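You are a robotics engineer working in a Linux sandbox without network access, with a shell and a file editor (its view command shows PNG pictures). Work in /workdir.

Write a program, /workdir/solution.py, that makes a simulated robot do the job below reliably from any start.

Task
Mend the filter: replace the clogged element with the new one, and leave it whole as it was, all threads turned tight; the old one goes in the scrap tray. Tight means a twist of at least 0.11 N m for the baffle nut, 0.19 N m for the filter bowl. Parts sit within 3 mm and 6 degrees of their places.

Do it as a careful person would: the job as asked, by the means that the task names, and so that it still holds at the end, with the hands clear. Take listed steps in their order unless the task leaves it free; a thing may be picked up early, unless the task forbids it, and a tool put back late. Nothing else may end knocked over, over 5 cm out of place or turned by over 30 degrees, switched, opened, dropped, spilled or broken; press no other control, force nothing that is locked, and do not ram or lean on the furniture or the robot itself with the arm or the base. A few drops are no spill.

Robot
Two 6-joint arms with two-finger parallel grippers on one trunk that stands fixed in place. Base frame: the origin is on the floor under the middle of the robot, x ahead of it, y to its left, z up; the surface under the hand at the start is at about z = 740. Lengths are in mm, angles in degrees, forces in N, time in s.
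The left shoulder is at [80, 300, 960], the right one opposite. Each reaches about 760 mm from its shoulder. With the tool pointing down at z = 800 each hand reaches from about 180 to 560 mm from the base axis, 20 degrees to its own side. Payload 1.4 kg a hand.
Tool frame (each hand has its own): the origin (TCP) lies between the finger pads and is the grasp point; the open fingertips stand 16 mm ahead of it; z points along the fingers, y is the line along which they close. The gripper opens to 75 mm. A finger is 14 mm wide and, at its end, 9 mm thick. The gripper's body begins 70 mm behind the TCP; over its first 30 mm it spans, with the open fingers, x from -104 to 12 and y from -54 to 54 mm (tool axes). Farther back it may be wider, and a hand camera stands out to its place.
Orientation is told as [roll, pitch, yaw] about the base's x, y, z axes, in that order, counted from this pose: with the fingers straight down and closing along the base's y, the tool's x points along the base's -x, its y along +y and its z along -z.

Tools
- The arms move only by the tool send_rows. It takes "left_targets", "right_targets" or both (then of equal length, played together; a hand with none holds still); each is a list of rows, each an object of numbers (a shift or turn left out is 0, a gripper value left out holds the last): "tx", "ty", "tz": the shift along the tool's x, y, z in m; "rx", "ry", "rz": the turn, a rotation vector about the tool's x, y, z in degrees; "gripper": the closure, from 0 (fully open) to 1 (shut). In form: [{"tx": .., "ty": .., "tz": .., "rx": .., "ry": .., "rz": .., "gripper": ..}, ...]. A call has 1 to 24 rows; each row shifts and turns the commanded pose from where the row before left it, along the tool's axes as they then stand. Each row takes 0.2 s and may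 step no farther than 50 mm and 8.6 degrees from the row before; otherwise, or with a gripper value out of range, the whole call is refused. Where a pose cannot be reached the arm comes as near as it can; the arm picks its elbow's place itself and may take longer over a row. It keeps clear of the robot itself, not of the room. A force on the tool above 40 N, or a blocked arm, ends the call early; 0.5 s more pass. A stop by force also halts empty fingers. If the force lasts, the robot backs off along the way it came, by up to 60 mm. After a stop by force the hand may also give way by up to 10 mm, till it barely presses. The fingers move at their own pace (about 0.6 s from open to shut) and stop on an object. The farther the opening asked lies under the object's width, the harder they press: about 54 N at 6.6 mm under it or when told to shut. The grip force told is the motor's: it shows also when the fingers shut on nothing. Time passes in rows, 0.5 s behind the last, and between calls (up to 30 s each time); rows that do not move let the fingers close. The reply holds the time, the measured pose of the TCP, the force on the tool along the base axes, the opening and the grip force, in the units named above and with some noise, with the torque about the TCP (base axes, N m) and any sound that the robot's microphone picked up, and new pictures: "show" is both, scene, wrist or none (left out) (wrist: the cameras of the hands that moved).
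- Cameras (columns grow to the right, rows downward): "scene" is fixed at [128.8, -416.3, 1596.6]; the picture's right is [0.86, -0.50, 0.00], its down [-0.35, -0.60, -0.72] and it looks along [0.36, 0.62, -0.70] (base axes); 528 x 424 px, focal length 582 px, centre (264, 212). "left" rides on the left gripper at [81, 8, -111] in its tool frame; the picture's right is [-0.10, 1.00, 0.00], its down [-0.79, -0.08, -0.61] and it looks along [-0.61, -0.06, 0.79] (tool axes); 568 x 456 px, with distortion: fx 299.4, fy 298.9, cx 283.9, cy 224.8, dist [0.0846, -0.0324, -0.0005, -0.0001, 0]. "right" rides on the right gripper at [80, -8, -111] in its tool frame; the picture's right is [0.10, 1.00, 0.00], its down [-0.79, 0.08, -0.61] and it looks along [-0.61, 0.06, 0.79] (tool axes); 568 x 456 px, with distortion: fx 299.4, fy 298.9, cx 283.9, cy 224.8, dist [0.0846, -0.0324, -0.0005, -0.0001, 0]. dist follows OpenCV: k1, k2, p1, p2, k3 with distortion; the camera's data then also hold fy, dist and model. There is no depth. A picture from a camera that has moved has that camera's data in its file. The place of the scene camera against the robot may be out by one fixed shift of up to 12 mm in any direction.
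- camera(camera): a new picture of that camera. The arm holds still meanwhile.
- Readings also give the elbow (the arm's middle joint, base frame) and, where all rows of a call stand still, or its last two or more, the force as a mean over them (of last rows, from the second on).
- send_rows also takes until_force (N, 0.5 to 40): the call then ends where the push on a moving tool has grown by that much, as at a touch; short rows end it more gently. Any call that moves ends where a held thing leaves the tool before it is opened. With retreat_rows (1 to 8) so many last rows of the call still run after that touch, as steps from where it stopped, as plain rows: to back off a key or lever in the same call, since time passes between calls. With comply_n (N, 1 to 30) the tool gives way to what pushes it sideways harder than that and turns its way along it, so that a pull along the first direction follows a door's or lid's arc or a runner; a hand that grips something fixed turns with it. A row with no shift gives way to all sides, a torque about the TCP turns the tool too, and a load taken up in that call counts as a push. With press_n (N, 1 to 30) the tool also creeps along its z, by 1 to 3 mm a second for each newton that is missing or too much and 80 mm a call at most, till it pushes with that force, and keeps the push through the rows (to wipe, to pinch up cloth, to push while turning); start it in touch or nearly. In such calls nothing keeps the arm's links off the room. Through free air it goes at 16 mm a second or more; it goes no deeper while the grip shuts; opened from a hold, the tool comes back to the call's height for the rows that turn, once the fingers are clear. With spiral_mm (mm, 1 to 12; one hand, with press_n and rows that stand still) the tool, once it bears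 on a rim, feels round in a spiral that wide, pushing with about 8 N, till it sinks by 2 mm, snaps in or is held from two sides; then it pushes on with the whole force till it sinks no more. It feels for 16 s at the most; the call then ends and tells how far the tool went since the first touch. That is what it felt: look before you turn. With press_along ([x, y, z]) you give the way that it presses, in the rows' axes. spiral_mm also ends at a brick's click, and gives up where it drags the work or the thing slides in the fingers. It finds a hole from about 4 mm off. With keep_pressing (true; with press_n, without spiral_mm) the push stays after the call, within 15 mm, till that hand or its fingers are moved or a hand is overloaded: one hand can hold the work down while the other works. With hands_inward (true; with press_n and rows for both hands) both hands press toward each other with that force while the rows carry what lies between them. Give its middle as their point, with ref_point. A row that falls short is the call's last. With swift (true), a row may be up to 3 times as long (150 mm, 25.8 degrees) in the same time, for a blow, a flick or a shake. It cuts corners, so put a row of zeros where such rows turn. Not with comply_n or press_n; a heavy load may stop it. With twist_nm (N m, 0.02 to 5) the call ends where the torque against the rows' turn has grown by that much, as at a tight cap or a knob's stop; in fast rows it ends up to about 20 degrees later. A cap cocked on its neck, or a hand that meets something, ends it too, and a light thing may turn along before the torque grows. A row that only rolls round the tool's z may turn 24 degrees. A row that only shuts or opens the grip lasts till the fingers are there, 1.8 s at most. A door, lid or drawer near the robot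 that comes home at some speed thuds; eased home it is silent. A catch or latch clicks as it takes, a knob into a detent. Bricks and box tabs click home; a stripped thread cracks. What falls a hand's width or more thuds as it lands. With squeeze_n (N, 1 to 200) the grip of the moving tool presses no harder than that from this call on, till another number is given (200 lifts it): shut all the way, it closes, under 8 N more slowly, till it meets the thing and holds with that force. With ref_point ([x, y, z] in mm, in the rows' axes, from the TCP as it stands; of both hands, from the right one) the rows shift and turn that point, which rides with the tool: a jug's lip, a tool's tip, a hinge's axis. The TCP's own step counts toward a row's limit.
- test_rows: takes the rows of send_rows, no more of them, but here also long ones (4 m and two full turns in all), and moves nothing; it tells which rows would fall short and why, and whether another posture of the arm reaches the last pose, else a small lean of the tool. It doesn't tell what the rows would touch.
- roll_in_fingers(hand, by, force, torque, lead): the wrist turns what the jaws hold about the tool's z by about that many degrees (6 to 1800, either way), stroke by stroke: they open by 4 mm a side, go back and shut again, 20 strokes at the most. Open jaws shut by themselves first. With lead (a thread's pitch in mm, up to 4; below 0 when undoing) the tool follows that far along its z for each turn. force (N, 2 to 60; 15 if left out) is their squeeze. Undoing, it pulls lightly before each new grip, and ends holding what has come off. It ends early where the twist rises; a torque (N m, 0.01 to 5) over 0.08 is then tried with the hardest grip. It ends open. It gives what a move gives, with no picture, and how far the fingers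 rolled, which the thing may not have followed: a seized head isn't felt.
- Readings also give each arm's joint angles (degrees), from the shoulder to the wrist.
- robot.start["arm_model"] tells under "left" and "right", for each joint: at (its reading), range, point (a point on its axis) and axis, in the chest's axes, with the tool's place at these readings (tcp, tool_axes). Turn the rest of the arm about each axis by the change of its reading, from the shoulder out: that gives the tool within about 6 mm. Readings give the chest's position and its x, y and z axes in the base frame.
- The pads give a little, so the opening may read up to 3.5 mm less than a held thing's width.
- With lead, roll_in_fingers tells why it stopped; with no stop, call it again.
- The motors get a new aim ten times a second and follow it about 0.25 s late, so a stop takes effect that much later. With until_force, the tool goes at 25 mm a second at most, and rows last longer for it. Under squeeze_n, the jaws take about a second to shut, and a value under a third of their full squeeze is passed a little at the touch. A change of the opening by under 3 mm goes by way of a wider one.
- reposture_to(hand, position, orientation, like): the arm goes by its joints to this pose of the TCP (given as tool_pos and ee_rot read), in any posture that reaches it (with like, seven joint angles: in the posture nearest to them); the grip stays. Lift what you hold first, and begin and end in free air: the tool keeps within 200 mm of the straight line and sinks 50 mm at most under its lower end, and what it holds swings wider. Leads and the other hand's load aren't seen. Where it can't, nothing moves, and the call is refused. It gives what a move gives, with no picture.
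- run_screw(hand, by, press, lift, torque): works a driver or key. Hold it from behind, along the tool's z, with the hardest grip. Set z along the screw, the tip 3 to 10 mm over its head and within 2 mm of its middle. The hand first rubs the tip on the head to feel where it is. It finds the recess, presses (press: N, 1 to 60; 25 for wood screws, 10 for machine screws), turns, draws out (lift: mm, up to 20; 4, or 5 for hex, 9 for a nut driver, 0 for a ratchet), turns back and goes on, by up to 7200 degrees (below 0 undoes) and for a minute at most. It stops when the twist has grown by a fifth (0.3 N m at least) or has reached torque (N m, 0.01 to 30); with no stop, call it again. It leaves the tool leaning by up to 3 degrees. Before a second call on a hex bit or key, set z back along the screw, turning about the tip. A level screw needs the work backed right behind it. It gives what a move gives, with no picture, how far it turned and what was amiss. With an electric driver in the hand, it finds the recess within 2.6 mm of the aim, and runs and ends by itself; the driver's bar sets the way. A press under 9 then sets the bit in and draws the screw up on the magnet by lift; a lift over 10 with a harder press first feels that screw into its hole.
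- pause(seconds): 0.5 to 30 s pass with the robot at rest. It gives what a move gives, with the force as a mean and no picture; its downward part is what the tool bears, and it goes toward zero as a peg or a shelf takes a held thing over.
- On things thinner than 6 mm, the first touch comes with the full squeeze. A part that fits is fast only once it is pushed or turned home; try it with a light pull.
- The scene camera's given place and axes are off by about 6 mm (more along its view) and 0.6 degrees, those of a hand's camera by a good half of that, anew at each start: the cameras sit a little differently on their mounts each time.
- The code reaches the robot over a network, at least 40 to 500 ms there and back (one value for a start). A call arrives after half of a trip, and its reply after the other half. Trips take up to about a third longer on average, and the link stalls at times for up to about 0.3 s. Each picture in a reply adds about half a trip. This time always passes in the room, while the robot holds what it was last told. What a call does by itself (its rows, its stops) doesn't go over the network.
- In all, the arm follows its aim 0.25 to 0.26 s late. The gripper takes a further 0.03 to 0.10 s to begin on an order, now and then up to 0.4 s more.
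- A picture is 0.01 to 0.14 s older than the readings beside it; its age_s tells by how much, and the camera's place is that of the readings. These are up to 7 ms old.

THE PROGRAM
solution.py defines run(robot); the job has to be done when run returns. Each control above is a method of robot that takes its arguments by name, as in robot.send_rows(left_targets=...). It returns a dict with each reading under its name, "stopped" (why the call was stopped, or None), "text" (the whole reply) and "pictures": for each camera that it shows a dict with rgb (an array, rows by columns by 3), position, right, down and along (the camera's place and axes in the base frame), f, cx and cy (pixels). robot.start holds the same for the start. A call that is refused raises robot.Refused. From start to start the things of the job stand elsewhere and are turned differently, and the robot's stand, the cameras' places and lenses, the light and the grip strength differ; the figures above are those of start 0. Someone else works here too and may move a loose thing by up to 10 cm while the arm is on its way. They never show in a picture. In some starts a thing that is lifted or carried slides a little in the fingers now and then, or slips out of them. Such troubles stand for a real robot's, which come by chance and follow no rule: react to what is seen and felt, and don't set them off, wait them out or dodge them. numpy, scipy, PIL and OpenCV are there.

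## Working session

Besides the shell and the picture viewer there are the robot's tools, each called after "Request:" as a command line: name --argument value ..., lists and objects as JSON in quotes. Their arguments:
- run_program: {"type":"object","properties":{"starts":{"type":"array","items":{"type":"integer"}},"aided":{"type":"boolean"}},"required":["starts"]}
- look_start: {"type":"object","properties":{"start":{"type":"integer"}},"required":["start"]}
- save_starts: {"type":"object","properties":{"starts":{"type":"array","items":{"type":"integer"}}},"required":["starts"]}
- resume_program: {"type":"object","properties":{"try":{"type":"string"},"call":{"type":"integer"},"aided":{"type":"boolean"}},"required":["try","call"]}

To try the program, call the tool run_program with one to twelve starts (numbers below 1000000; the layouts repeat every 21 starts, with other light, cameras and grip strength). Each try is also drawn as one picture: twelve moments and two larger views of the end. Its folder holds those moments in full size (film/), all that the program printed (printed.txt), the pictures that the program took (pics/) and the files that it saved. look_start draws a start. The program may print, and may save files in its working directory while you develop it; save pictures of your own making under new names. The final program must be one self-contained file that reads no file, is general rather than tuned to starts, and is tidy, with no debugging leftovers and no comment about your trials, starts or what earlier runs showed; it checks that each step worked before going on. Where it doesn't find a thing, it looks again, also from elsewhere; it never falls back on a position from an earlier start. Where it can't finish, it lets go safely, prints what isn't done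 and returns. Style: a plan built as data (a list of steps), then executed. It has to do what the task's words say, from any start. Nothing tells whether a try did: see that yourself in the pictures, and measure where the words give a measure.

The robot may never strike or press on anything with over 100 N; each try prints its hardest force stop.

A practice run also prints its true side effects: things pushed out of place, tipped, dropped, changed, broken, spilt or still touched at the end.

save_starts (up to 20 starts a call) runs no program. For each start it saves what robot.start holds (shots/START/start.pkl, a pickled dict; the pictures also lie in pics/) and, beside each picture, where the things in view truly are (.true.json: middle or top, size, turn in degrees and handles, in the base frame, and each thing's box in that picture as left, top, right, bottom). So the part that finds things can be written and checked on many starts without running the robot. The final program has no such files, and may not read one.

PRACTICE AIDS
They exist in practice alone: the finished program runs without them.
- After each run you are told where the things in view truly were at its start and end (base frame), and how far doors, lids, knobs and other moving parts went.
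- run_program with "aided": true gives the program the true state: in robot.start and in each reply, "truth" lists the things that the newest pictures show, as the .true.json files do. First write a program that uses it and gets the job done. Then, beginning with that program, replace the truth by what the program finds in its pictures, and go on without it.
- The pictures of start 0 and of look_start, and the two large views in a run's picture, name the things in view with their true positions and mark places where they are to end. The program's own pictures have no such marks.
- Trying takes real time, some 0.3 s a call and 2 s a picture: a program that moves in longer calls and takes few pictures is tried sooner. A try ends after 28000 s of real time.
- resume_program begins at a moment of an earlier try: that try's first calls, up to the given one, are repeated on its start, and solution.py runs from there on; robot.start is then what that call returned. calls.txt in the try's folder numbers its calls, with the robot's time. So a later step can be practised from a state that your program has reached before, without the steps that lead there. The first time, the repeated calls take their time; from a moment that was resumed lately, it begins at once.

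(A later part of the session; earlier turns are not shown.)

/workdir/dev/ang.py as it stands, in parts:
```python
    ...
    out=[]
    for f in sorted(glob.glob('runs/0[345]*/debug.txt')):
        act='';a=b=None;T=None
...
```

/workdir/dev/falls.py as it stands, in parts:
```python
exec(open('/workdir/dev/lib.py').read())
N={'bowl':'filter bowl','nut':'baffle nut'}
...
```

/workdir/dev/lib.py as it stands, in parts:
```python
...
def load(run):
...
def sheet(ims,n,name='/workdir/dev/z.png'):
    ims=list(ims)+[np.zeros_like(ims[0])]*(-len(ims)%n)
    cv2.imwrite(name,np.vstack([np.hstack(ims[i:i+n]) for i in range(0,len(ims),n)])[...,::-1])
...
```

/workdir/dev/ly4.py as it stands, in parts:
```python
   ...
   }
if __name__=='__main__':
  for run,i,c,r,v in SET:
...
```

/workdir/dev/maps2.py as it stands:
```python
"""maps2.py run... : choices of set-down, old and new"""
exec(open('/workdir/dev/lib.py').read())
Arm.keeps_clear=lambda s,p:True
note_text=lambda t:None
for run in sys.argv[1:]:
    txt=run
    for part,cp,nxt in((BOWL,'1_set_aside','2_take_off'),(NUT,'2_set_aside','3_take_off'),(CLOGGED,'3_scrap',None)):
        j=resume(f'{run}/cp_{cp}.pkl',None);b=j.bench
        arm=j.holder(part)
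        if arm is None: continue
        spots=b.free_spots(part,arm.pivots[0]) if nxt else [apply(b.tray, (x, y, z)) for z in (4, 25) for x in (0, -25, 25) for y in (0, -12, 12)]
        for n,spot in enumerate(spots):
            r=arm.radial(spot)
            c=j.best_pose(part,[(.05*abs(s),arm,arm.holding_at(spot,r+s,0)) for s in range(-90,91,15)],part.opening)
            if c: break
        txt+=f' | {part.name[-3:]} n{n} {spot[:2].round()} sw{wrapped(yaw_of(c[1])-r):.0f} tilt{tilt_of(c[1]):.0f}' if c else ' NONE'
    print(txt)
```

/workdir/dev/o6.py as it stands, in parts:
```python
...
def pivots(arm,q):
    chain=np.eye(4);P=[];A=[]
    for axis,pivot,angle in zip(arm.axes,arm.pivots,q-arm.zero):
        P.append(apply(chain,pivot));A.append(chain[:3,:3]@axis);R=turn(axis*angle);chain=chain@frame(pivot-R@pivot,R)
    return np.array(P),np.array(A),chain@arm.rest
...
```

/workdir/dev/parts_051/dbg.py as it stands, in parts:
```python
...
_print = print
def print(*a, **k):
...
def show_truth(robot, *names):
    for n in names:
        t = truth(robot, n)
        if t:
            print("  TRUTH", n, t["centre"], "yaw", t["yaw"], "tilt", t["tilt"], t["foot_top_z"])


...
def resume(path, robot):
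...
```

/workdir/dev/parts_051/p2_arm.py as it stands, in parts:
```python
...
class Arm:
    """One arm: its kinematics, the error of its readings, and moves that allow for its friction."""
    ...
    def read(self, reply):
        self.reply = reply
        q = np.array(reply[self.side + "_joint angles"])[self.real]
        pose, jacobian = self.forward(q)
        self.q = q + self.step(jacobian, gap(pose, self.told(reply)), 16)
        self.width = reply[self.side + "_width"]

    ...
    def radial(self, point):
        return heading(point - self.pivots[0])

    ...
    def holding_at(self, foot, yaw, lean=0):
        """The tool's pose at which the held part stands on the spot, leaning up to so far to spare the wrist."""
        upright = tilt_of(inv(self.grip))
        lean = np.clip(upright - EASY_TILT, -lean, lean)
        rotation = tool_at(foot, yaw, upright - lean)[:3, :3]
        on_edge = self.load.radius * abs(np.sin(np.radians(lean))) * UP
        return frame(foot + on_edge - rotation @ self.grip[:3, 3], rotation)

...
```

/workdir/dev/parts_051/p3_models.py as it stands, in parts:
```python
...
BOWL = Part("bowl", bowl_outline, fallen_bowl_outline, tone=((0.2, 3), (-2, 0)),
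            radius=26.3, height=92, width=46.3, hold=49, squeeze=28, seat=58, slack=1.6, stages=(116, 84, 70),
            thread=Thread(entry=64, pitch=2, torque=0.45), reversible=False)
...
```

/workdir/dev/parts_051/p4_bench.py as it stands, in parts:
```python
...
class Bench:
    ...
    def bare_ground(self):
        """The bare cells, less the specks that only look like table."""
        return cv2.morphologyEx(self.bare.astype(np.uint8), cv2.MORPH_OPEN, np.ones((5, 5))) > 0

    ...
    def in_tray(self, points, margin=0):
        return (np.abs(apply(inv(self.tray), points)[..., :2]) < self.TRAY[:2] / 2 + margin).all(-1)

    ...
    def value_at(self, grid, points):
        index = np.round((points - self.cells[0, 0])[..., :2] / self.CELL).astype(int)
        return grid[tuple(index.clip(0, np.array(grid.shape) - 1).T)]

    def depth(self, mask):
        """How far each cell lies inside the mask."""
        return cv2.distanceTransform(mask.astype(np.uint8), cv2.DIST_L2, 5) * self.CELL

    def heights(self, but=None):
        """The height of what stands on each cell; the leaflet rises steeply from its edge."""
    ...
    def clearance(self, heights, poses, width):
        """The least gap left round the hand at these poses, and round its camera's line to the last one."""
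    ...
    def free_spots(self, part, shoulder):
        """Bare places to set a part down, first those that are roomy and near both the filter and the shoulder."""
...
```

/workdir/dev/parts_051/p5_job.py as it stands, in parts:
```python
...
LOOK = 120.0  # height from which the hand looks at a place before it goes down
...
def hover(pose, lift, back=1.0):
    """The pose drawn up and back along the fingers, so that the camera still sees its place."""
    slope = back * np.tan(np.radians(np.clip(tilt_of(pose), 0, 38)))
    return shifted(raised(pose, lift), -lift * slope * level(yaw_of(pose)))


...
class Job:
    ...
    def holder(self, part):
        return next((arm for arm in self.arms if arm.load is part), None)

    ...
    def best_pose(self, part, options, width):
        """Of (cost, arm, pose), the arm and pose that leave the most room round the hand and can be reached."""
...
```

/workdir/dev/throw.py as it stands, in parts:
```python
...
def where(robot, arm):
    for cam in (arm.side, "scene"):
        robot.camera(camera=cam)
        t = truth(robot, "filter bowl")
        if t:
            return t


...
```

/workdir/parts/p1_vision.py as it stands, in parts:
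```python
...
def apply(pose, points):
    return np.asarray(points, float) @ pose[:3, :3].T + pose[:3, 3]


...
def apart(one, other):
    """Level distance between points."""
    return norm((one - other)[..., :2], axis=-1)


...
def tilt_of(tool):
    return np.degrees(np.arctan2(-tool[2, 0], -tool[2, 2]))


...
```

```bash
cd /workdir; cat parts/p1_vision.py | sed -n 120,360p
```

```text
    half = np.degrees(np.arccos(min(radius / max(norm(eye[:2]), 1e-6), 0.99)))
    sides = [level(heading(eye) + sign * half) for sign in (-1, 1)]
    return np.concatenate([line(radius * u + low * UP, radius * u + high * UP, u, mix, count) for u in sides])


def drum(radius, low, high):
    return np.array([radius * level(a) + z * UP for a in range(0, 360, 20) for z in (low, high)])


def block(half_x, half_y, low, high):
    return np.array([(i * half_x, j * half_y, z) for i in (-1, 1) for j in (-1, 1) for z in (low, high)], float)


def carried(pose, edges):
    edges = edges.copy()
    edges[:, :3] = edges[:, :3] @ pose[:3, :3].T
    edges[:, 0] += pose[:3, 3]
    return edges


def placed(outline, pose):
    """The outline of a thing that is set at this pose."""
    return lambda eye: [(carried(pose, edges), []) for edges, _ in outline(apply(inv(pose), eye))]


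class Shot:
    """One picture: its lens, its pose, and the part of it that the hand hides."""

    def __init__(self, picture):
        self.rgb = np.asarray(picture["rgb"])
        r, g, b = np.moveaxis(self.rgb.astype(np.float32), 2, 0)
        self.channels = cv2.GaussianBlur(np.dstack([(r + g + b) / 3, r - g, b - (r + g) / 2]), (0, 0), 0.6)
        self.focal = np.array([picture["f"], picture.get("fy", picture["f"])])
        self.centre = np.array([picture["cx"], picture["cy"]])
        self.dist = np.array(picture.get("dist", np.zeros(5)), float)
        self.size = np.array(self.rgb.shape[1::-1])
        u, _, vt = np.linalg.svd(np.array([picture["right"], picture["down"], picture["along"]]).T)
        self.pose = frame(picture["position"], u @ vt)
        self.hidden = np.zeros(self.rgb.shape[:2], np.uint8)

    def project(self, points):
        """Pixels of points given in the camera's frame."""
        xy = points[..., :2] / np.maximum(points[..., 2:], 1)
        r2 = np.minimum((xy ** 2).sum(-1, keepdims=True), 2.5)
        k1, k2, skew = self.dist[0], self.dist[1], self.dist[[3, 2]]
        xy = xy * (1 + k1 * r2 + k2 * r2 ** 2 + 2 * (xy @ skew)[..., None]) + r2 * skew
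        return xy * self.focal + self.centre

    def sample(self, pixels):
        pixels = pixels.astype(np.float32)
        return cv2.remap(self.channels, pixels[..., 0], pixels[..., 1], cv2.INTER_LINEAR,
                         borderMode=cv2.BORDER_REPLICATE)

    def cover(self, solids, grow=2):
        """Mask of convex solids given in the camera's frame."""
        mask = np.zeros(self.rgb.shape[:2], np.uint8)
        for solid in solids:
            hull = cv2.convexHull(np.round(self.project(solid)).clip(-3000, 3000).astype(np.int32))
            cv2.fillConvexPoly(mask, hull, 1)
            if grow:
                cv2.polylines(mask, [hull], True, 1, 2 * grow)
        return mask

    def shows(self, points, mask):
        pixels = np.round(self.project(points)).astype(int)
        inside = ((pixels >= 3) & (pixels < self.size - 3)).all(-1) & (points[..., 2] > 20)
        pixels = pixels.clip(0, self.size - 1)
        return inside & (mask[pixels[..., 1], pixels[..., 0]] == 0)

    def visible(self, view, layers):
        """Of layers [(edges, solids in front of them)], the samples that can be seen."""
        return np.concatenate([
            edges[self.shows(apply(view, edges[:, 0]), self.hidden | self.cover([apply(view, s) for s in solids]))]
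            for edges, solids in layers])

    @cached_property
    def surfaces(self):
        """Masks of the brown table, of white paper and of the red tray."""
        light, red, blue = np.moveaxis(cv2.GaussianBlur(self.channels, (0, 0), 1.2), 2, 0)
        red, blue = red / (light + 1), blue / (light + 1)
        brownish = (red > 0.03) & (red < 0.4) & (blue < -0.17) & (blue > -0.55) & (light > 40) & (self.hidden == 0)
        if brownish.sum() < 1000:
            return dict(table=brownish, paper=brownish & False, tray=red > 0.55)
        bright, warm = np.median(light[brownish]), red - np.median(red[brownish])
        cool = blue - np.median(blue[brownish])
        return dict(table=(np.hypot(warm, cool) < 0.075) & (light > 0.3 * bright),
                    paper=(np.hypot(warm + 0.15, cool - 0.2) < 0.1) & (light > bright), tray=red > 0.55)

    def marks(self, points, mask):
        """Which points of the room lie in the mask, and which can be seen at all."""
        points = apply(inv(self.pose), points)
        return self.shows(points, self.hidden | ~mask), self.shows(points, self.hidden)

    def bare_round(self, spots, radius):
        """Whether enough bare table or tray shows round the spots, on their near side or all round."""
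        toward = (self.pose[:3, 3] - spots) * [1, 1, 0]
        toward /= norm(toward, axis=-1, keepdims=True)
        ring = np.array([spots + radius * toward @ turn(angle * UP) for angle in range(-90, 270, 15)])
        bare, seen = self.marks(ring, self.surfaces["table"] | self.surfaces["tray"])
        return (bare[:13].sum(0) >= 0.5 * seen[:13].sum(0)) | (bare.sum(0) >= 0.4 * seen.sum(0))

    def hide(self, solids):
        """Leaves out of account what these solids of the room cover."""
        self.hidden |= self.cover([apply(inv(self.pose), solid) for solid in solids])

    def normals(self, edges):
        pixels = self.project(edges[:, 0])
        tangent = self.project(edges[:, 0] + 0.2 * edges[:, 1]) - pixels
        outward = self.project(edges[:, 0] + 0.2 * edges[:, 2]) - pixels
        normal = tangent[:, ::-1] * [1, -1] / (norm(tangent, axis=1, keepdims=True) + 1e-9)
        return pixels, normal * np.where((normal * outward).sum(1) < 0, -1, 1)[:, None]

    def steps(self, pixels, normal, mix, span):
        """Offset and height of the best step in the picture along each normal."""
        offsets = np.arange(-span - 1, span + 1.01, 0.5)
        ray = pixels[:, None] + normal[:, None] * offsets[:, None]
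        along = (normal[:, ::-1] * [1, -1])[:, None]
        colours = sum(self.sample(ray + k * along) for k in (-1, 0, 1)) / 3
        shade = np.clip(colours[..., 0].mean(1, keepdims=True) / 120, 0.5, 1)
        slope = rise(colours[:, 2:] - colours[:, :-2], mix[:, None]) / shade
        before, here, after = slope[:, :-2], slope[:, 1:-1], slope[:, 2:]
        offsets = offsets[2:-2]
        merit = np.where((here >= before) & (here > after), here, 0) * np.exp(-0.5 * (offsets / span) ** 2)
        best = np.arange(len(merit)), merit.argmax(1)
        a, b, c = before[best], here[best], after[best]
        found = merit.max(1) > 0
        fine = np.where(found, 0.25 * (a - c) / np.minimum(a - 2 * b + c, -1e-6), 0)
        return offsets[best[1]] + fine, np.where(found, b, 0)


class Fit:
    """The pose of an edge model in a picture.

    outline(eye) gives the model's layers as seen from eye; view(x) gives its pose in the
    camera for the unknowns x, which are expected at zero with the given covariance.
    """

    def __init__(self, shot, outline, view, covariance, reach=0, tries=3):
        self.shot, self.outline, self.view = shot, outline, view
        self.prior = inv(covariance)
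        self.x, self.information = np.zeros(len(covariance)), np.zeros_like(covariance)
        self.share, self.count, self.merit = 0.0, 0, -np.inf
        for x in self.guesses(reach, tries):
            self.refine(x)

    def linearise(self, x):
        view = self.view(x)
        edges = self.shot.visible(view, self.outline(inv(view)[:3, 3]))
        pixels, normal = self.shot.normals(carried(view, edges))
        moved = [self.shot.project(apply(self.view(x + 0.01 * step), edges[:, 0])) for step in np.eye(len(x))]
        return edges, pixels, normal, (np.stack(moved, -1) - pixels[..., None]) / 0.01

    def guesses(self, reach, tries):
        """Starting values: zero, and the best shifts of the whole outline within reach pixels."""
        zero = np.zeros(len(self.x))
        edges, pixels, normal, motion = self.linearise(zero)
        if not reach or len(edges) < 8:
            return [zero]
        ticks = np.arange(-reach, reach + 0.1, 2.0)
        shifts = np.stack(np.meshgrid(ticks, ticks), -1).reshape(-1, 1, 2)
        contrast = self.shot.sample(pixels + shifts + 2 * normal) - self.shot.sample(pixels + shifts - 2 * normal)
        merit = rise(contrast, edges[:, 3]).clip(-15, 15).mean(1)
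        motion = motion.reshape(-1, len(zero))
        guesses = [zero]
        for _ in range(tries):
            shift = shifts[merit.argmax(), 0]
            merit[norm(shifts[:, 0] - shift, axis=1) < 7] = -np.inf
            guesses.append(np.linalg.solve(motion.T @ motion / len(edges) + self.prior,
                                           motion.T @ np.tile(shift, len(edges)) / len(edges)))
        return guesses

    def refine(self, x):
        for span in (7, 5, 3.5, 2.5, 2, 2):
            edges, pixels, normal, motion = self.linearise(x)
            if len(edges) < 8:
                return
            offset, height = self.shot.steps(pixels, normal, edges[:, 3], span)
            jacobian = np.einsum("ijk,ij->ik", motion, normal)
            step = np.zeros(len(x))
            for _ in range(3):
                miss = offset - jacobian @ step
                weight = np.clip((height - 1) / 3, 0, 1) / (1 + (3 * miss / span) ** 2) / 0.8 ** 2
                information = jacobian.T @ (jacobian * weight[:, None])
                step = np.linalg.solve(information + self.prior, jacobian.T @ (weight * offset) - self.prior @ x)
            x = x + step
        good = (np.abs(miss) < 0.9) & (height > 1.5)
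        merit = (np.clip(height / 5, 0, 1) * np.exp(-miss ** 2)).mean() - 0.004 * x @ self.prior @ x
        if merit > self.merit:
            self.x, self.information, self.merit = x, information, merit
            self.share, self.count = good.mean(), good.sum()
            self.debug = pixels, pixels + normal * offset[:, None], good


def fit_near(shot, outline, pose, spread, reach=14):
    """Fits an outline to a thing expected at pose; spread is the expected error in the thing's own axes."""
    fit = Fit(shot, outline, lambda x: inv(shot.pose) @ pose @ frame(x[:3], turn(x[3:])), np.diag(spread) ** 2, reach)
    fit.pose = shot.pose @ fit.view(fit.x)
    note_fit("near", fit)
    return fit


def likely_spots(shot, outline, count, allowed=None):
    """The places on the table where an outline, with its x axis away from the camera, best matches the picture.

    allowed(spots) tells which places come into question.
    """
    eye = shot.pose[:3, 3]
    pixels = np.stack(np.meshgrid(*[np.arange(0.0, size, 3) for size in shot.size]), -1).reshape(-1, 1, 2)
    flat = cv2.undistortPoints((pixels - shot.centre) / shot.focal, np.eye(3), shot.dist)[:, 0]
    rays = np.c_[flat, np.ones(len(flat))] @ shot.pose[:3, :3].T
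    rays = rays[(rays[:, 2] < -0.3 * norm(rays, axis=1)) & (norm(rays[:, :2], axis=1) > 0.05)]
    spots = eye + rays * (TABLE - eye[2]) / rays[:, 2:]
    away = rays * [1, 1, 0] / norm(rays[:, :2], axis=1, keepdims=True)
    axes = np.stack([away, np.cross(UP, away), 0 * away + UP], 1)
    edges = np.concatenate([layer for layer, _ in outline(np.array([-200, 0, eye[2] - TABLE]))])[::2]
    wanted = shot.marks(spots + np.median(edges[:, 0], 0) @ axes, ~shot.surfaces["table"])[0] & (spots[:, 0] < REACH)
    if allowed:
        wanted &= allowed(spots)
    if not wanted.any():
        return []
    spots, axes = spots[wanted], axes[wanted] @ shot.pose[:3, :3]
    points = apply(inv(shot.pose), spots)[:, None] + edges[:, 0] @ axes
    outward = edges[:, 2] @ axes * points[..., 2:] * 2 / shot.focal[0]
    contrast = shot.sample(shot.project(points + outward)) - shot.sample(shot.project(points - outward))
    merit = (rise(contrast, edges[:, 3]).clip(-10, 20) * shot.shows(points, shot.hidden)).mean(1)
    best = []
    while len(best) < count and merit.max() > 7:
        best.append(spots[merit.argmax()])
        merit[apart(spots, best[-1]) < 30] = 0
    return best
```

```bash
cd /workdir; cat dev/lib.py; cat > dev/up.py <<'E'
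exec(open('/workdir/dev/lib.py').read())
import re
for p in sorted(glob.glob('/workdir/runs/053*/debug.txt')):
    run=p.split('/')[-2]
    d=pickle.load(open(p.replace('debug.txt','log.pkl'),'rb'))
    L=d['log']; S=d['shots']
    for k,e in enumerate(L):
        h=e['side']; r=e['reply']
        prev=[x for x in L[:k] if x['side']==h]
        if not prev: continue
        pr=prev[-1]
        if 40<pr['reply'][h+'_width']<55 and r[h+'_width']>70 and e['pose'][2,3]<840 and not r['stopped']:
            t=r['time']
            def T(s):
                x=[x for x in s['truth'] or [] if x['name']=='filter bowl' and 'centre' in x]
                return x[0] if x else None
            before=[s for s in S if s['time']<t][-1]; after=[s for s in S if s['time']>t][:1]
            b=T(before); a=T(after[0]) if after else None
            _print(run,'t',t,'shot',before['shot']['index'],'tool tilt %.0f'%tilt_of(pr['pose']),'z %.0f'%pr['pose'][2,3],'F',pr['reply'][h+'_force'],'| before',b and (b['centre'],b['tilt'],b['foot_top_z']),'| after',a and (a['centre'],a['tilt']))
E
python3 dev/up.py
```

```text
import pickle,sys,glob
for f in sorted(glob.glob('/workdir/parts/p*.py'))+['/workdir/parts/dbg.py']: exec(compile(open(f).read(),f,'exec'))
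class Fake:
    def __init__(s,start): s.start=start
def start_of(n): return pickle.load(open(f'/workdir/shots/{n}/start.pkl','rb'))
def load(run):
    p=glob.glob(f'/workdir/runs/{run}/log.pkl') or glob.glob(f'/workdir/runs/{run}*/log.pkl')
    d=pickle.load(open(p[0],'rb'))
    b=p[0].replace('log.pkl','shots.bin')
    if os.path.exists(b):
        f=open(b,'rb')
        for r in d['shots']:
            a,h=pickle.load(f);r['shot']['rgb']=cv2.imdecode(a,-1);r['shot']['hidden']=cv2.imdecode(h,-1)
    return d
def shot_of(rec):
    v=rec['shot'];s=Shot(dict(rgb=v['rgb'],f=v['focal'][0],fy=v['focal'][1],cx=v['centre'][0],cy=v['centre'][1],dist=v['dist'],right=v['pose'][:3,0],down=v['pose'][:3,1],along=v['pose'][:3,2],position=v['pose'][:3,3]));s.hidden=v['hidden'];return s
def draw(rgb,Es,k=3,box=None,txt=''):
    im=cv2.resize((255*(rgb/255)**.7).astype(np.uint8),None,fx=k,fy=k,interpolation=cv2.INTER_CUBIC)
    for uv,col in Es:
        for p in uv:
            if np.abs(p).max()<2000: cv2.circle(im,tuple(np.round(((p+.5)*k-.5)*8).astype(int)),7,col,-1,cv2.LINE_AA,3)
    im=im if box is None else im[int(box[1]*k):int(box[3]*k),int(box[0]*k):int(box[2]*k)].copy()
    cv2.putText(im,txt,(3,14),0,.5,(255,255,0),1);return im
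def sheet(ims,n,name='/workdir/dev/z.png'):
    ims=list(ims)+[np.zeros_like(ims[0])]*(-len(ims)%n)
    cv2.imwrite(name,np.vstack([np.hstack(ims[i:i+n]) for i in range(0,len(ims),n)])[...,::-1])
def dots(debug):
    if debug is None: return []
    a,b,g=debug;return [(a[g],(0,255,0)),(a[~g],(255,0,0))]
053_start0 t 299.2 shot 25 tool tilt 12 z 772 F [0.6, -1.2, 4.0] | before ([414.0, -84.0, 829.0], 87, [791.0, 866.0]) | after ([417.0, -88.0, 765.0], 94)
053_start0 t 362.7 shot 33 tool tilt 50 z 791 F [-2.7, -2.0, 3.3] | before ([376.0, -62.0, 848.0], 16, [794.0, 902.0]) | after ([376.0, -60.0, 786.0], 0)
053_start0 t 571.5 shot 61 tool tilt 56 z 805 F [-4.8, 1.6, 8.8] | before ([375.0, 261.0, 841.0], 7, [791.0, 890.0]) | after ([379.0, 257.0, 786.0], 0)
053_start0 t 789.4 shot 92 tool tilt 58 z 790 F [-3.8, 2.1, 6.2] | before ([378.0, 259.0, 843.0], 6, [794.0, 892.0]) | after ([390.0, 253.0, 786.0], 0)
053_start0 t 891.8 shot 105 tool tilt 49 z 791 F [-2.6, -1.2, 3.4] | before ([379.0, 251.0, 848.0], 14, [796.0, 900.0]) | after ([384.0, 251.0, 786.0], 0)
053_start1 t 236.4 shot 20 tool tilt 61 z 790 F [-6.2, -2.8, 10.0] | before ([337.0, -212.0, 837.0], 2, [789.0, 884.0]) | after ([352.0, -201.0, 786.0], 0)
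053_start1 t 337.4 shot 33 tool tilt -48 z 792 F [-2.9, 0.9, 2.9] | before ([452.0, 142.0, 837.0], 14, [785.0, 889.0]) | after ([453.0, 145.0, 786.0], 0)
053_start1 t 433.7 shot 46 tool tilt -48 z 792 F [-2.9, 0.7, 2.9] | before ([454.0, 141.0, 837.0], 15, [784.0, 889.0]) | after ([454.0, 142.0, 786.0], 0)
053_start12 t 350.2 shot 36 tool tilt -48 z 794 F [-1.9, 1.8, 3.5] | before ([428.0, 117.0, 835.0], 14, [781.0, 889.0]) | after ([428.0, 118.0, 786.0], 0)
053_start12 t 457.2 shot 49 tool tilt -46 z 795 F [-3.2, 2.4, 6.1] | before ([365.0, -282.0, 837.0], 15, [784.0, 889.0]) | after ([365.0, -280.0, 786.0], 0)
053_start12 t 671.2 shot 75 tool tilt 59 z 789 F [-3.6, 0.8, 3.9] | before ([423.0, 121.0, 836.0], 6, [786.0, 885.0]) | after ([441.0, 112.0, 786.0], 0)
053_start12 t 856.8 shot 98 tool tilt 52 z 794 F [-5.7, 2.5, 7.2] | before ([438.0, 113.0, 842.0], 30, [784.0, 900.0]) | after ([494.0, 109.0, 765.0], 94)
053_start12 t 947.7 shot 106 tool tilt 15 z 776 F [-0.8, -0.5, 6.0] | before ([458.0, 150.0, 818.0], 93, [783.0, 852.0]) | after ([460.0, 155.0, 765.0], 94)
053_start12 t 1007.4 shot 114 tool tilt 58 z 790 F [-3.4, 1.6, 3.9] | before ([422.0, 119.0, 838.0], 6, [788.0, 887.0]) | after ([438.0, 112.0, 786.0], 0)
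053_start13 t 327.7 shot 35 tool tilt 45 z 792 F [-6.9, 2.8, 10.8] | before ([384.0, 158.0, 845.0], 16, [792.0, 897.0]) | after ([379.0, 162.0, 786.0], 0)
053_start16 t 328.8 shot 37 tool tilt 57 z 787 F [-2.9, 2.0, 4.3] | before ([421.0, 120.0, 838.0], 7, [788.0, 888.0]) | after ([438.0, 113.0, 786.0], 0)
053_start16 t 475.5 shot 55 tool tilt 13 z 772 F [-2.0, -1.3, 5.0] | before ([458.0, 148.0, 820.0], 95, [779.0, 861.0]) | after ([464.0, 147.0, 765.0], 94)
053_start16 t 538.1 shot 63 tool tilt 46 z 793 F [-4.4, 2.1, 4.8] | before ([433.0, 114.0, 845.0], 17, [791.0, 899.0]) | after ([435.0, 114.0, 786.0], 0)
053_start17 t 275.2 shot 25 tool tilt 12 z 770 F [-1.6, -0.4, 5.2] | before ([431.0, -134.0, 822.0], 95, [785.0, 859.0]) | after ([426.0, -140.0, 765.0], 94)
053_start17 t 334.6 shot 33 tool tilt 46 z 794 F [-5.1, -1.8, 7.0] | before ([404.0, -103.0, 842.0], 18, [789.0, 895.0]) | after ([461.0, -76.0, 765.0], 94)
053_start17 t 406.3 shot 41 tool tilt 12 z 775 F [-0.5, 0.0, 2.1] | before ([430.0, -135.0, 830.0], 85, [793.0, 866.0]) | after ([442.0, -135.0, 765.0], 94)
053_start18 t 296.6 shot 31 tool tilt -53 z 796 F [-2.7, -0.9, 3.6] | before ([364.0, -231.0, 845.0], 26, [787.0, 902.0]) | after ([361.0, -221.0, 786.0], 0)
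053_start18 t 408.0 shot 42 tool tilt 15 z 775 F [-2.4, -1.5, 6.0] | before ([383.0, -206.0, 819.0], 94, [781.0, 858.0]) | after ([384.0, -203.0, 765.0], 94)
053_start3 t 258.1 shot 26 tool tilt 57 z 796 F [-4.6, 1.5, 4.1] | before ([440.0, 123.0, 838.0], 18, [783.0, 893.0]) | after ([493.0, 89.0, 773.0], 78)
053_start3 t 339.2 shot 34 tool tilt 12 z 769 F [-0.7, 0.3, 4.3] | before ([462.0, 151.0, 834.0], 70, [784.0, 884.0]) | after ([463.0, 168.0, 765.0], 94)
053_start3 t 393.8 shot 42 tool tilt 59 z 792 F [-3.4, 1.0, 4.3] | before ([430.0, 121.0, 834.0], 6, [785.0, 884.0]) | after ([450.0, 112.0, 786.0], 0)
053_start3 t 620.7 shot 78 tool tilt 59 z 790 F [-3.5, 1.3, 4.5] | before ([432.0, 124.0, 834.0], 6, [786.0, 883.0]) | after ([452.0, 116.0, 786.0], 0)
053_start3 t 774.9 shot 101 tool tilt 57 z 807 F [-3.0, 1.4, 4.7] | before ([440.0, 121.0, 840.0], 16, [786.0, 894.0]) | after ([523.0, 167.0, 765.0], 94)
053_start3 t 854.5 shot 109 tool tilt 12 z 777 F [1.2, -1.0, 4.7] | before ([430.0, 82.0, 827.0], 86, [788.0, 867.0]) | after ([426.0, 81.0, 765.0], 94)
053_start3 t 918.4 shot 117 tool tilt -47 z 828 F [-3.4, -4.6, 6.2] | before ([374.0, -249.0, 838.0], 14, [784.0, 891.0]) | after ([336.0, -199.0, 765.0], 94)
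053_start5 t 423.6 shot 48 tool tilt -45 z 798 F [-2.8, 1.9, 1.7] | before ([395.0, 162.0, 845.0], 36, [787.0, 904.0]) | after ([389.0, 145.0, 786.0], 0)
053_start5 t 667.6 shot 81 tool tilt 61 z 792 F [-5.5, 2.8, 6.7] | before ([374.0, 163.0, 835.0], 3, [787.0, 882.0]) | after ([395.0, 152.0, 786.0], 0)
053_start5 t 823.6 shot 102 tool tilt 60 z 791 F [-4.3, 2.6, 7.4] | before ([375.0, 165.0, 835.0], 4, [787.0, 883.0]) | after ([395.0, 153.0, 786.0], 0)
053_start5 t 947.8 shot 120 tool tilt 54 z 798 F [-3.2, -0.3, 3.8] | before ([403.0, -121.0, 839.0], 15, [785.0, 892.0]) | after ([462.0, -93.0, 765.0], 94)
053_start5 t 1023.9 shot 128 tool tilt 12 z 776 F [0.7, 0.4, 4.0] | before ([418.0, -150.0, 832.0], 82, [794.0, 870.0]) | after ([421.0, -155.0, 765.0], 94)
053_start5 t 1083.0 shot 136 tool tilt 53 z 797 F [-2.7, -0.4, 6.4] | before ([393.0, -119.0, 841.0], 16, [787.0, 894.0]) | after ([450.0, -84.0, 765.0], 94)
053_start6 t 279.9 shot 25 tool tilt 48 z 800 F [-5.5, 2.4, 8.7] | before ([439.0, 117.0, 835.0], 16, [783.0, 888.0]) | after ([504.0, 103.0, 772.0], 79)
053_start6 t 353.8 shot 33 tool tilt 56 z 798 F [-4.0, 1.6, 5.8] | before ([450.0, 113.0, 830.0], 30, [773.0, 887.0]) | after ([490.0, 97.0, 765.0], 94)
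053_start6 t 444.8 shot 41 tool tilt 12 z 774 F [0.1, -0.5, 3.2] | before ([432.0, 81.0, 828.0], 86, [789.0, 867.0]) | after ([440.0, 73.0, 765.0], 94)
053_start7 t 187.2 shot 15 tool tilt 17 z 818 F [-2.1, 1.7, 5.6] | before ([383.0, -48.0, 840.0], 2, [793.0, 887.0]) | after ([383.0, -51.0, 786.0], 0)
053_start7 t 518.7 shot 60 tool tilt 12 z 776 F [0.7, 0.3, 8.6] | before ([414.0, -90.0, 818.0], 97, [775.0, 860.0]) | after ([413.0, -93.0, 765.0], 94)
053_start7 t 582.1 shot 68 tool tilt 56 z 796 F [-4.3, -3.8, 7.2] | before ([376.0, -57.0, 835.0], 20, [779.0, 890.0]) | after ([417.0, 0.0, 765.0], 94)
053_start7 t 662.3 shot 76 tool tilt 12 z 771 F [-3.4, -1.7, 2.7] | before ([407.0, -82.0, 824.0], 95, [784.0, 864.0]) | after ([404.0, -87.0, 765.0], 94)
```

```bash
cd /workdir; grep -h "The throw speed" runs/053_start*/printed.txt | python3 -c "
import sys,re
rows=[]
for l in sys.stdin:
    m=re.findall(r'-?\d+\.?\d*',l)
    rows.append(l.strip())
for r in rows:
    if ', 786.0], 0' not in r: print(r)
"; grep -l "None" runs/053_start*/printed.txt; grep -h -i "bowl" runs/052_start192/printed.txt runs/0*_start151/printed.txt; python3 -c "
import json,glob
d=json.load(open(glob.glob('/workdir/shots/3/pics/*scene*.true.json')[0]))
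print(json.dumps(d)[:3000])"
```

```text
The throw speed 30 lean 15 from [399.   9.] -> ([464.0, 45.0, 768.0], 87, 74)
The throw speed 30 lean 23 from [413. 228.] -> ([451.0, 206.0, 789.0], 8, 44)
The throw speed 30 lean 13 from [416. 224.] -> ([418.0, 124.0, 765.0], 94, 100)
The throw speed 30 lean 11 from [414. 227.] -> ([374.0, 148.0, 765.0], 94, 88)
The throw speed 8 lean 11 from [408. 234.] -> ([404.0, 309.0, 765.0], 94, 75)
The throw speed 30 lean 21 from [ 366. -178.] -> ([368.0, -220.0, 765.0], 94, 42)
The throw speed 8 lean 24 from [487.  68.] -> ([516.0, 251.0, 765.0], 94, 186)
The throw speed 30 lean 13 from [483.  57.] -> ([467.0, 129.0, 765.0], 94, 74)
The throw speed 8 lean 10 from [487.  67.] -> ([477.0, 19.0, 765.0], 94, 49)
The throw speed 8 lean 8 from [461.  91.] -> ([425.0, 158.0, 765.0], 94, 77)
The throw speed 30 lean 25 from [449.  99.] -> ([395.0, 41.0, 765.0], 94, 79)
The throw speed 8 lean 20 from [444.  72.] -> ([457.0, 105.0, 765.0], 94, 35)
The throw speed 30 lean 19 from [444.  98.] -> ([441.0, 151.0, 765.0], 94, 54)
The throw speed 8 lean 19 from [422. 125.] -> ([395.0, 68.0, 765.0], 94, 63)
The throw speed 8 lean 10 from [411. 140.] -> ([193.0, -78.0, 71.0], 94, 308)
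The throw speed 30 lean 21 from [443.  86.] -> ([408.0, 145.0, 765.0], 94, 69)
The throw speed 8 lean 8 from [444.  98.] -> ([553.0, 223.0, 765.0], 94, 166)
The throw speed 30 lean 16 from [444.  95.] -> ([353.0, 229.0, 25.0], 94, 162)
The throw speed 30 lean 19 from [421. -51.] -> ([542.0, -157.0, 765.0], 94, 161)
The throw speed 8 lean 21 from [448.  84.] -> ([413.0, 30.0, 765.0], 94, 65)
The throw speed 8 lean 10 from [452.  86.] -> ([381.0, 41.0, 765.0], 94, 84)
The throw speed 8 lean 10 from [440.  90.] -> ([463.0, 158.0, 765.0], 94, 71)
The throw speed 30 lean 22 from [439.  85.] -> ([404.0, 36.0, 765.0], 94, 61)
The throw speed 30 lean 25 from [432. 128.] -> ([456.0, 103.0, 789.0], 9, 35)
The throw speed 30 lean 10 from [412. 127.] -> ([363.0, 165.0, 765.0], 94, 62)
The throw speed 8 lean 20 from [411. 128.] -> ([384.0, 179.0, 765.0], 94, 57)
The throw speed 8 lean 24 from [412. 126.] -> ([330.0, 32.0, 765.0], 94, 125)
The throw speed 30 lean 20 from [445.  71.] -> ([466.0, 97.0, 765.0], 94, 33)
The throw speed 8 lean 15 from [414. -19.] -> ([493.0, -30.0, 765.0], 94, 80)
The throw speed 8 lean 12 from [463.  82.] -> ([788.0, -330.0, 53.0], 168, 525)
Trouble at 'unscrew the bowl': the left arm stopped: stopped in row 11 (left hand): the held thing left the tool; the commanded pose is now the measured one.
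Trouble at 'unscrew the bowl': the bowl can't be found.
Trouble at 'unscrew the bowl': the bowl can't be found.
Trouble at 'unscrew the bowl': the bowl can't be found.
Trouble at 'unscrew the bowl': the bowl can't be found.
Trouble at 'unscrew the bowl': the bowl can't be found.
Trouble at 'unscrew the bowl': the bowl can't be found.
Trouble at 'unscrew the bowl': the bowl can't be found.
Not done: unscrew the bowl; unscrew the baffle nut; scrap the clogged element; fit the new element; screw the baffle nut on; screw the bowl on; take the hands away.
Trouble at 'unscrew the bowl': the left arm stopped: stopped in row 11 (left hand): the held thing left the tool; the commanded pose is now the measured one.
Trouble at 'unscrew the bowl': the bowl can't be found.
Trouble at 'unscrew the bowl': the bowl can't be found.
Trouble at 'unscrew the bowl': the bowl can't be found.
Trouble at 'unscrew the bowl': the bowl can't be found.
Trouble at 'unscrew the bowl': the bowl can't be found.
Not done: unscrew the bowl; unscrew the baffle nut; scrap the clogged element; fit the new element; screw the baffle nut on; screw the bowl on; take the hands away.
{"time_s": 0.0, "things": [{"name": "element", "centre": [283.0, -1.0, 756.0], "size": [25.0, 25.0, 32.0], "yaw": -79.0, "tilt": 0, "foot_top_z": [740.0, 772.0], "box": [292, 261, 304, 274]}, {"name": "baffle nut", "centre": [437.0, -55.0, 842.0], "size": [32.0, 32.0, 13.0], "yaw": -135.0, "tilt": 0, "foot_top_z": [836.0, 849.0], "box": [287, 179, 302, 194]}, {"name": "filter bowl", "centre": [437.0, -55.0, 844.0], "size": [53.0, 53.0, 92.0], "yaw": -135.0, "tilt": 0, "foot_top_z": [798.0, 890.0], "box": [282, 172, 307, 202]}, {"name": "scrap tray", "top": [600.0, 65.0, 744.0], "size": [134.0, 104.0], "yaw": -135.0}, {"name": "leaflet",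 "centre": [600.0, -344.0, 873.0], "size": [420.0, 193.0, 265.0], "yaw": -143.0, "tilt": 0, "foot_top_z": [740.0, 1005.0], "box": [280, 0, 524, 166]}, {"name": "scrap tray", "centre": [600.0, 65.0, 757.0], "size": [140.0, 110.0, 35.0], "yaw": -135.0, "tilt": 0, "foot_top_z": [740.0, 775.0], "box": [180, 119, 253, 184]}]}
```

View /workdir/runs/052_start192/film.png

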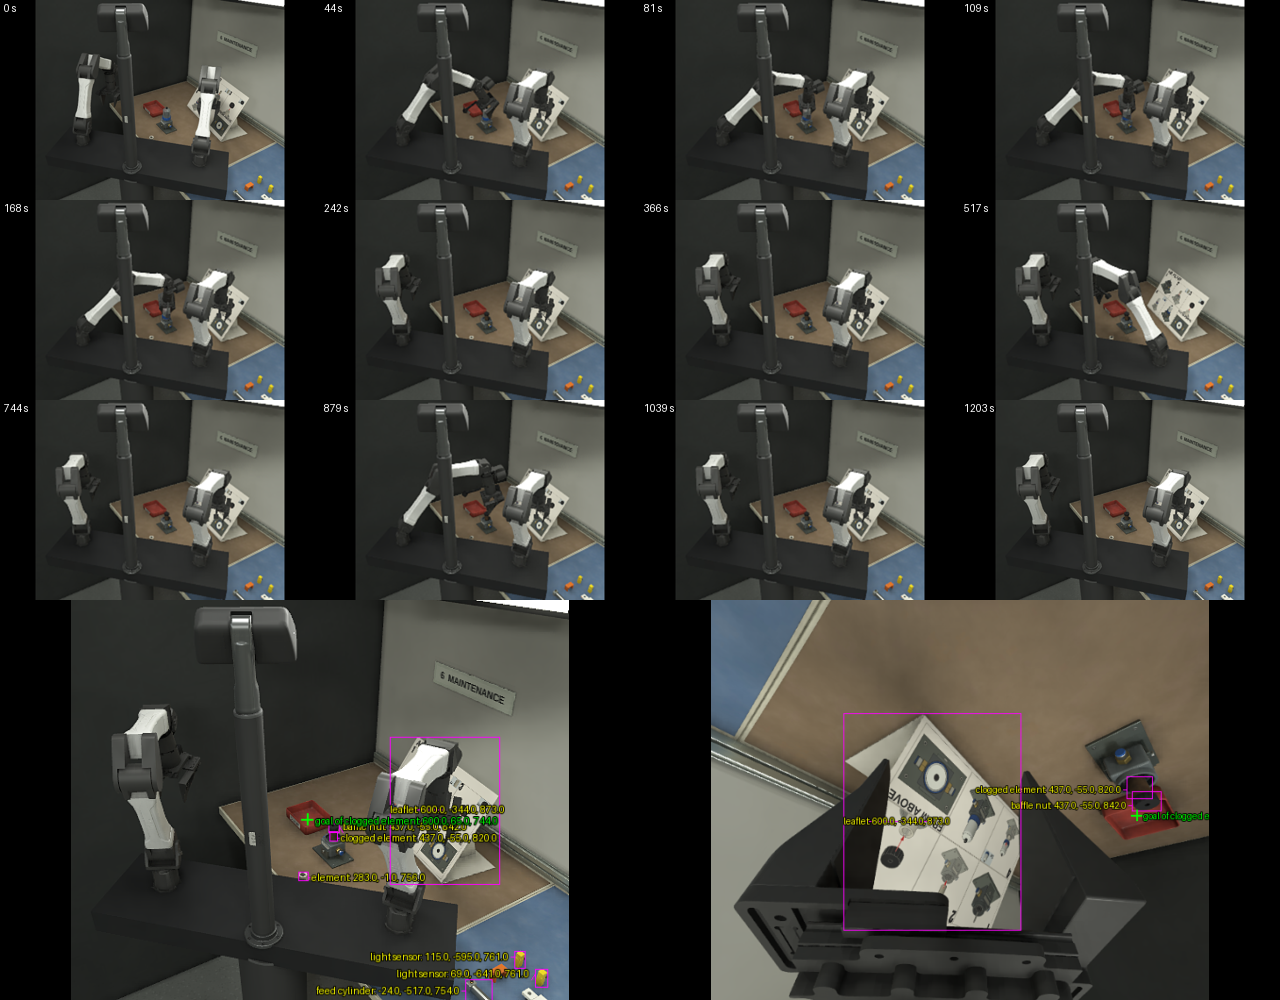

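```bash
cd /workdir; cat dev/maps3.py; ls runs/*/cp_1_set_aside.pkl | awk -F/ '{print $2}' | tr '\n' ' '; echo; ls runs/052_start192; grep -n "" runs/052_start192/calls.txt | sed -n 55,75p | cut -c1-200
```

```text
"""maps2.py run... : choices of set-down, old and new"""
exec(open('/workdir/dev/lib_old.py').read())
Arm.keeps_clear=lambda s,p:True
note_text=lambda t:None
for run in sys.argv[1:]:
    txt=run
    for part,cp,nxt in((BOWL,'1_set_aside','2_take_off'),(NUT,'2_set_aside','3_take_off'),(CLOGGED,'3_scrap',None)):
        j=resume(f'{run}/cp_{cp}.pkl',None);b=j.bench
        arm=j.holder(part)
        if arm is None: continue
        spots=b.free_spots(part,arm.pivots[0]) if nxt else [apply(b.tray, (x, y, z)) for z in (4, 25) for x in (0, -25, 25) for y in (0, -12, 12)]
        for n,spot in enumerate(spots):
            r=arm.radial(spot)
            c=j.best_pose(part,[(.05*abs(s),arm,arm.holding_at(spot,r+s,0)) for s in range(-90,91,15)],part.opening)
            if c: break
        txt+=f' | {part.name[-3:]} n{n} {spot[:2].round()} sw{wrapped(yaw_of(c[1])-r):.0f} tilt{tilt_of(c[1]):.0f}' if c else ' NONE'
    print(txt)
025_start1 025_start14 026_start0 026_start10 026_start11 026_start4 026_start5 026_start7 026_start9 028_start12 028_start15 028_start16 028_start17 028_start18 028_start19 028_start20 028_start21 028_start25 028_start26 028_start6 028_start8 031_start22 031_start23 031_start24 031_start27 031_start28 031_start29 031_start30 031_start31 031_start32 031_start33 031_start34 031_start35 034_start24 034_start29 034_start36 034_start37 034_start38 034_start39 034_start40 034_start41 034_start42 034_start45 034_start46 034_start53 035_start1 041_start117 041_start122 041_start123 041_start125 041_start29 041_start34 041_start46 041_start53 042_start129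 042_start130 042_start131 042_start132 042_start133 042_start134 042_start135 042_start136 042_start137 042_start138 042_start139 042_start140 043_start130 043_start133 043_start134 043_start139 044_start130 044_start131 044_start133 044_start134 044_start136 044_start139 046_start112 046_start117 046_start151 046_start153 046_start154 046_start155 046_start156 046_start157 046_start158 046_start159 046_start160 046_start161 048_start0 048_start1 048_start10 048_start13 048_start2 048_start3 048_start5 048_start6 048_start7 048_start8 048_start9 050_start162 050_start164 050_start167 050_start168 050_start169 050_start171 
calls.txt
film
film.png
pics
printed.txt
solution.py
55:55 152.9 s send_rows
56:56 158.3 s send_rows
57:57 159.3 s reposture_to
58:58 159.6 s camera
59:59 166.1 s send_rows
60:60 167.6 s send_rows
61:61 169.2 s send_rows
62:62 169.4 s camera
63:63 172.9 s send_rows
64:64 173.1 s camera
65:65 174.2 s test_rows
66:66 177.8 s send_rows
67:67 179.5 s pause
68:68 180.4 s reposture_to
69:69 182.2 s send_rows
70:70 185.7 s send_rows
71:71 186.0 s camera
72:72 189.8 s send_rows
73:73 190.0 s camera
74:74 201.1 s send_rows
75:75 201.3 s camera
```

```bash
cd /workdir; cat > dev/edge.py <<'E'
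exec(open('/workdir/dev/lib.py').read())
Arm.keeps_clear=lambda s,p:True
note_text=lambda t:None
runs={}
for p in sorted(glob.glob('/workdir/runs/0[345]*/cp_1_set_aside.pkl')):
    run=p.split('/')[-2]
    if run>='041': runs[int(run.split('start')[1])%21]=run
_print(runs)
def choose(j,part,arm,spots):
    for n,spot in enumerate(spots):
        r=arm.radial(spot)
        c=j.best_pose(part,[(.05*abs(s),arm,arm.holding_at(spot,r+s,0)) for s in range(-90,91,15)],part.opening)
        if c: return n,spot,c[1]
def canvas(b,part):
    h=b.heights(part)
    im=np.zeros(b.bare.shape+(3,),np.uint8); im[b.bare]=(150,120,90); im[h>0]=(90,90,200); im[b.in_tray(b.cells)]=(220,40,40)
    return im
def px(b,p,k=2): return (int((b.cells.shape[1]-1-(p[1]+650)/5+.5)*k),int((b.cells.shape[0]-1-p[0]/5+.5)*k))
if __name__=='__main__':
    ims=[]
    for lay,run in sorted(runs.items()):
        j=resume(f'{run}/cp_1_set_aside.pkl',None);b=j.bench;arm=j.holder(BOWL)
        if arm is None: continue
        n,spot,pose=choose(j,BOWL,arm,b.free_spots(BOWL,arm.pivots[0]))
        im=cv2.resize(canvas(b,BOWL)[::-1,::-1],None,fx=2,fy=2,interpolation=0)
        cv2.circle(im,px(b,spot),10,(0,255,0),2); cv2.circle(im,px(b,arm.pivots[0]),8,(255,255,0),-1)
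        cv2.putText(im,f'{lay} {apply(inv(b.filter),spot)[:2].round()}',(5,15),0,.5,(255,255,255),1)
        ims.append(cv2.resize(im,None,fx=.7,fy=.7,interpolation=cv2.INTER_AREA))
    sheet(ims,5)
E
python3 dev/edge.py
```

```text
{12: '046_start159', 17: '050_start164', 18: '041_start123', 20: '050_start167', 8: '048_start8', 13: '048_start13', 4: '046_start151', 11: '046_start158', 3: '050_start171', 5: '048_start5', 6: '048_start6', 7: '048_start7', 9: '048_start9', 10: '048_start10', 14: '046_start161', 0: '050_start168', 1: '050_start169', 2: '048_start2', 15: '050_start162'}
```

View /workdir/dev/z.png

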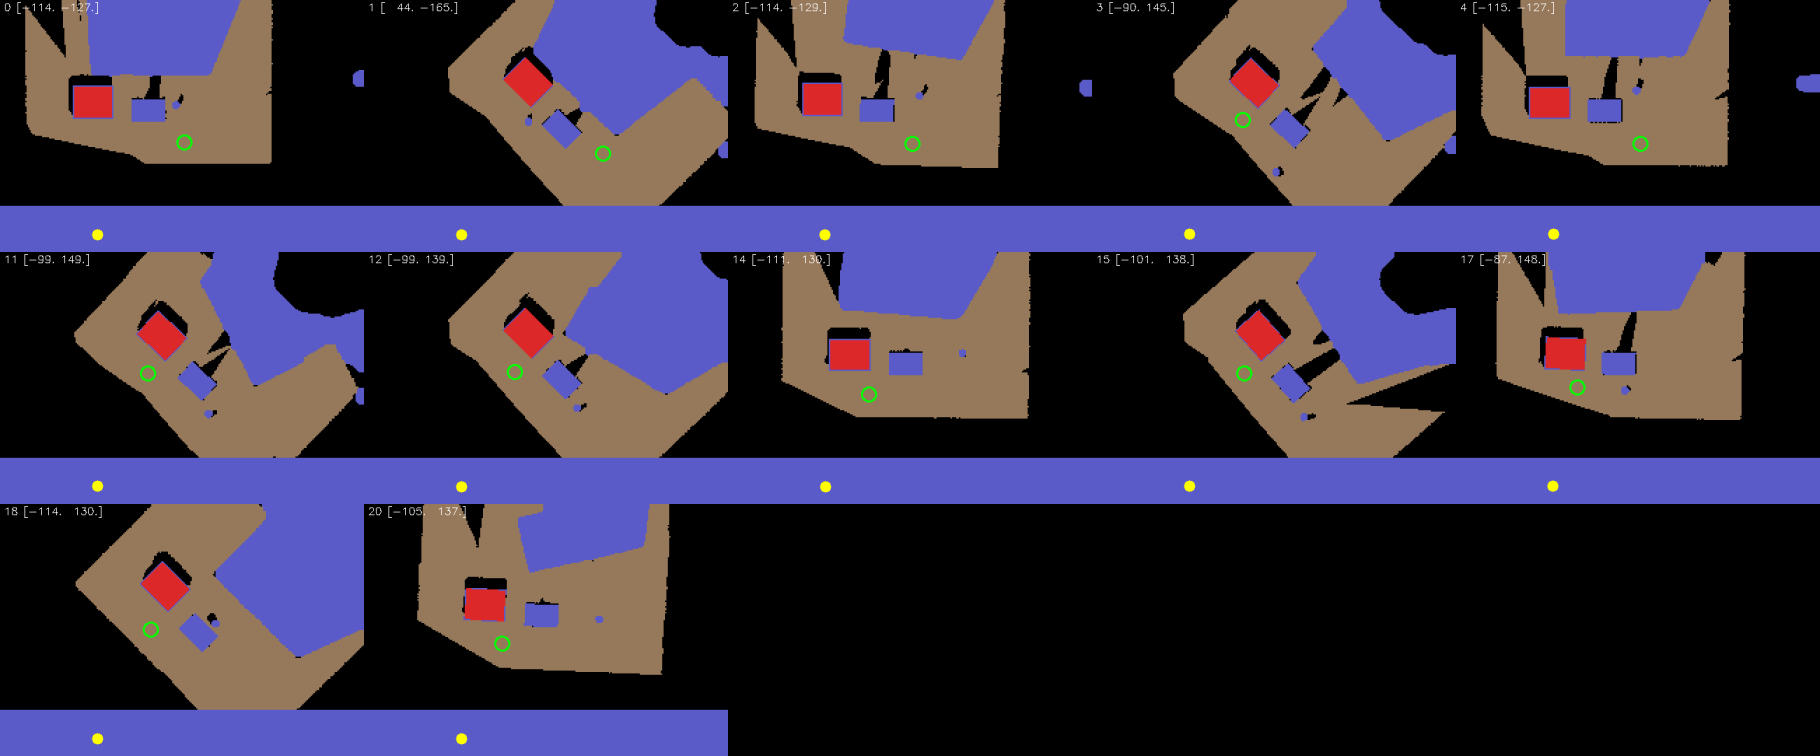

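```bash
cd /workdir; nproc; cat > dev/edge2.py <<'E'
__name__='x'
exec(open('/workdir/dev/edge.py').read())
from multiprocessing import Pool
def inland(b):
    hull=cv2.convexHull(cv2.findNonZero(b.bare_ground().astype(np.uint8)))
    return b.depth(cv2.fillConvexPoly(np.zeros(b.bare.shape,np.uint8),hull,1))
def one(item):
    lay,run=item
    j=resume(f'{run}/cp_1_set_aside.pkl',None);b=j.bench;arm=j.holder(BOWL);part=BOWL
    if arm is None: return None
    n,spot,pose=choose(j,BOWL,arm,b.free_spots(BOWL,arm.pivots[0]))
    I=inland(b)
    room = b.depth(b.bare & (b.heights(part) == 0) & ~b.in_tray(b.cells)) - part.radius
    away = apart(b.cells, b.filter[:3, 3])
    ok=(room>=20)&(away>=169)&(away<=320)
    im=canvas(b,BOWL); im[(I>0)&(np.abs(I-150)<3)]=255
    im=cv2.resize(im[::-1,::-1],None,fx=3,fy=3,interpolation=0)
    best=0
    for i in range(0,ok.shape[0],4):
        for k in range(0,ok.shape[1],4):
            if ok[i,k] and I[i,k]>90:
                c=choose(j,BOWL,arm,[b.cells[i,k]])
                col=(0,0,0)
                if c:
                    cl=b.clearance(b.heights(part),[hover(c[2],l) for l in (LOOK,45,0)],part.opening)
                    col=(0,255,0) if cl>20 else (255,255,0)
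                    if cl>20: best=max(best,I[i,k])
                cv2.circle(im,px(b,b.cells[i,k],3),3,col,-1)
    cv2.circle(im,px(b,spot,3),15,(0,255,0),2); cv2.circle(im,px(b,arm.pivots[0],3),8,(255,255,0),-1)
    cv2.putText(im,f'{lay} now {b.value_at(I,spot):.0f} best {best:.0f}',(125,25),0,.8,(255,255,255),2)
    return cv2.resize(im[:450,100:700],None,fx=.75,fy=.75,interpolation=cv2.INTER_AREA)
import sys; sys.modules['x']=sys.modules['__main__']
with Pool(4) as p: ims=[i for i in p.map(one,sorted(runs.items())) if i is not None]
sheet(ims,4)
E
time python3 dev/edge2.py
```

```text
2
{12: '046_start159', 17: '050_start164', 18: '041_start123', 20: '050_start167', 8: '048_start8', 13: '048_start13', 4: '046_start151', 11: '046_start158', 3: '050_start171', 5: '048_start5', 6: '048_start6', 7: '048_start7', 9: '048_start9', 10: '048_start10', 14: '046_start161', 0: '050_start168', 1: '050_start169', 2: '048_start2', 15: '050_start162'}
real	6m4.226s
user	10m19.388s
sys	0m54.473s
```

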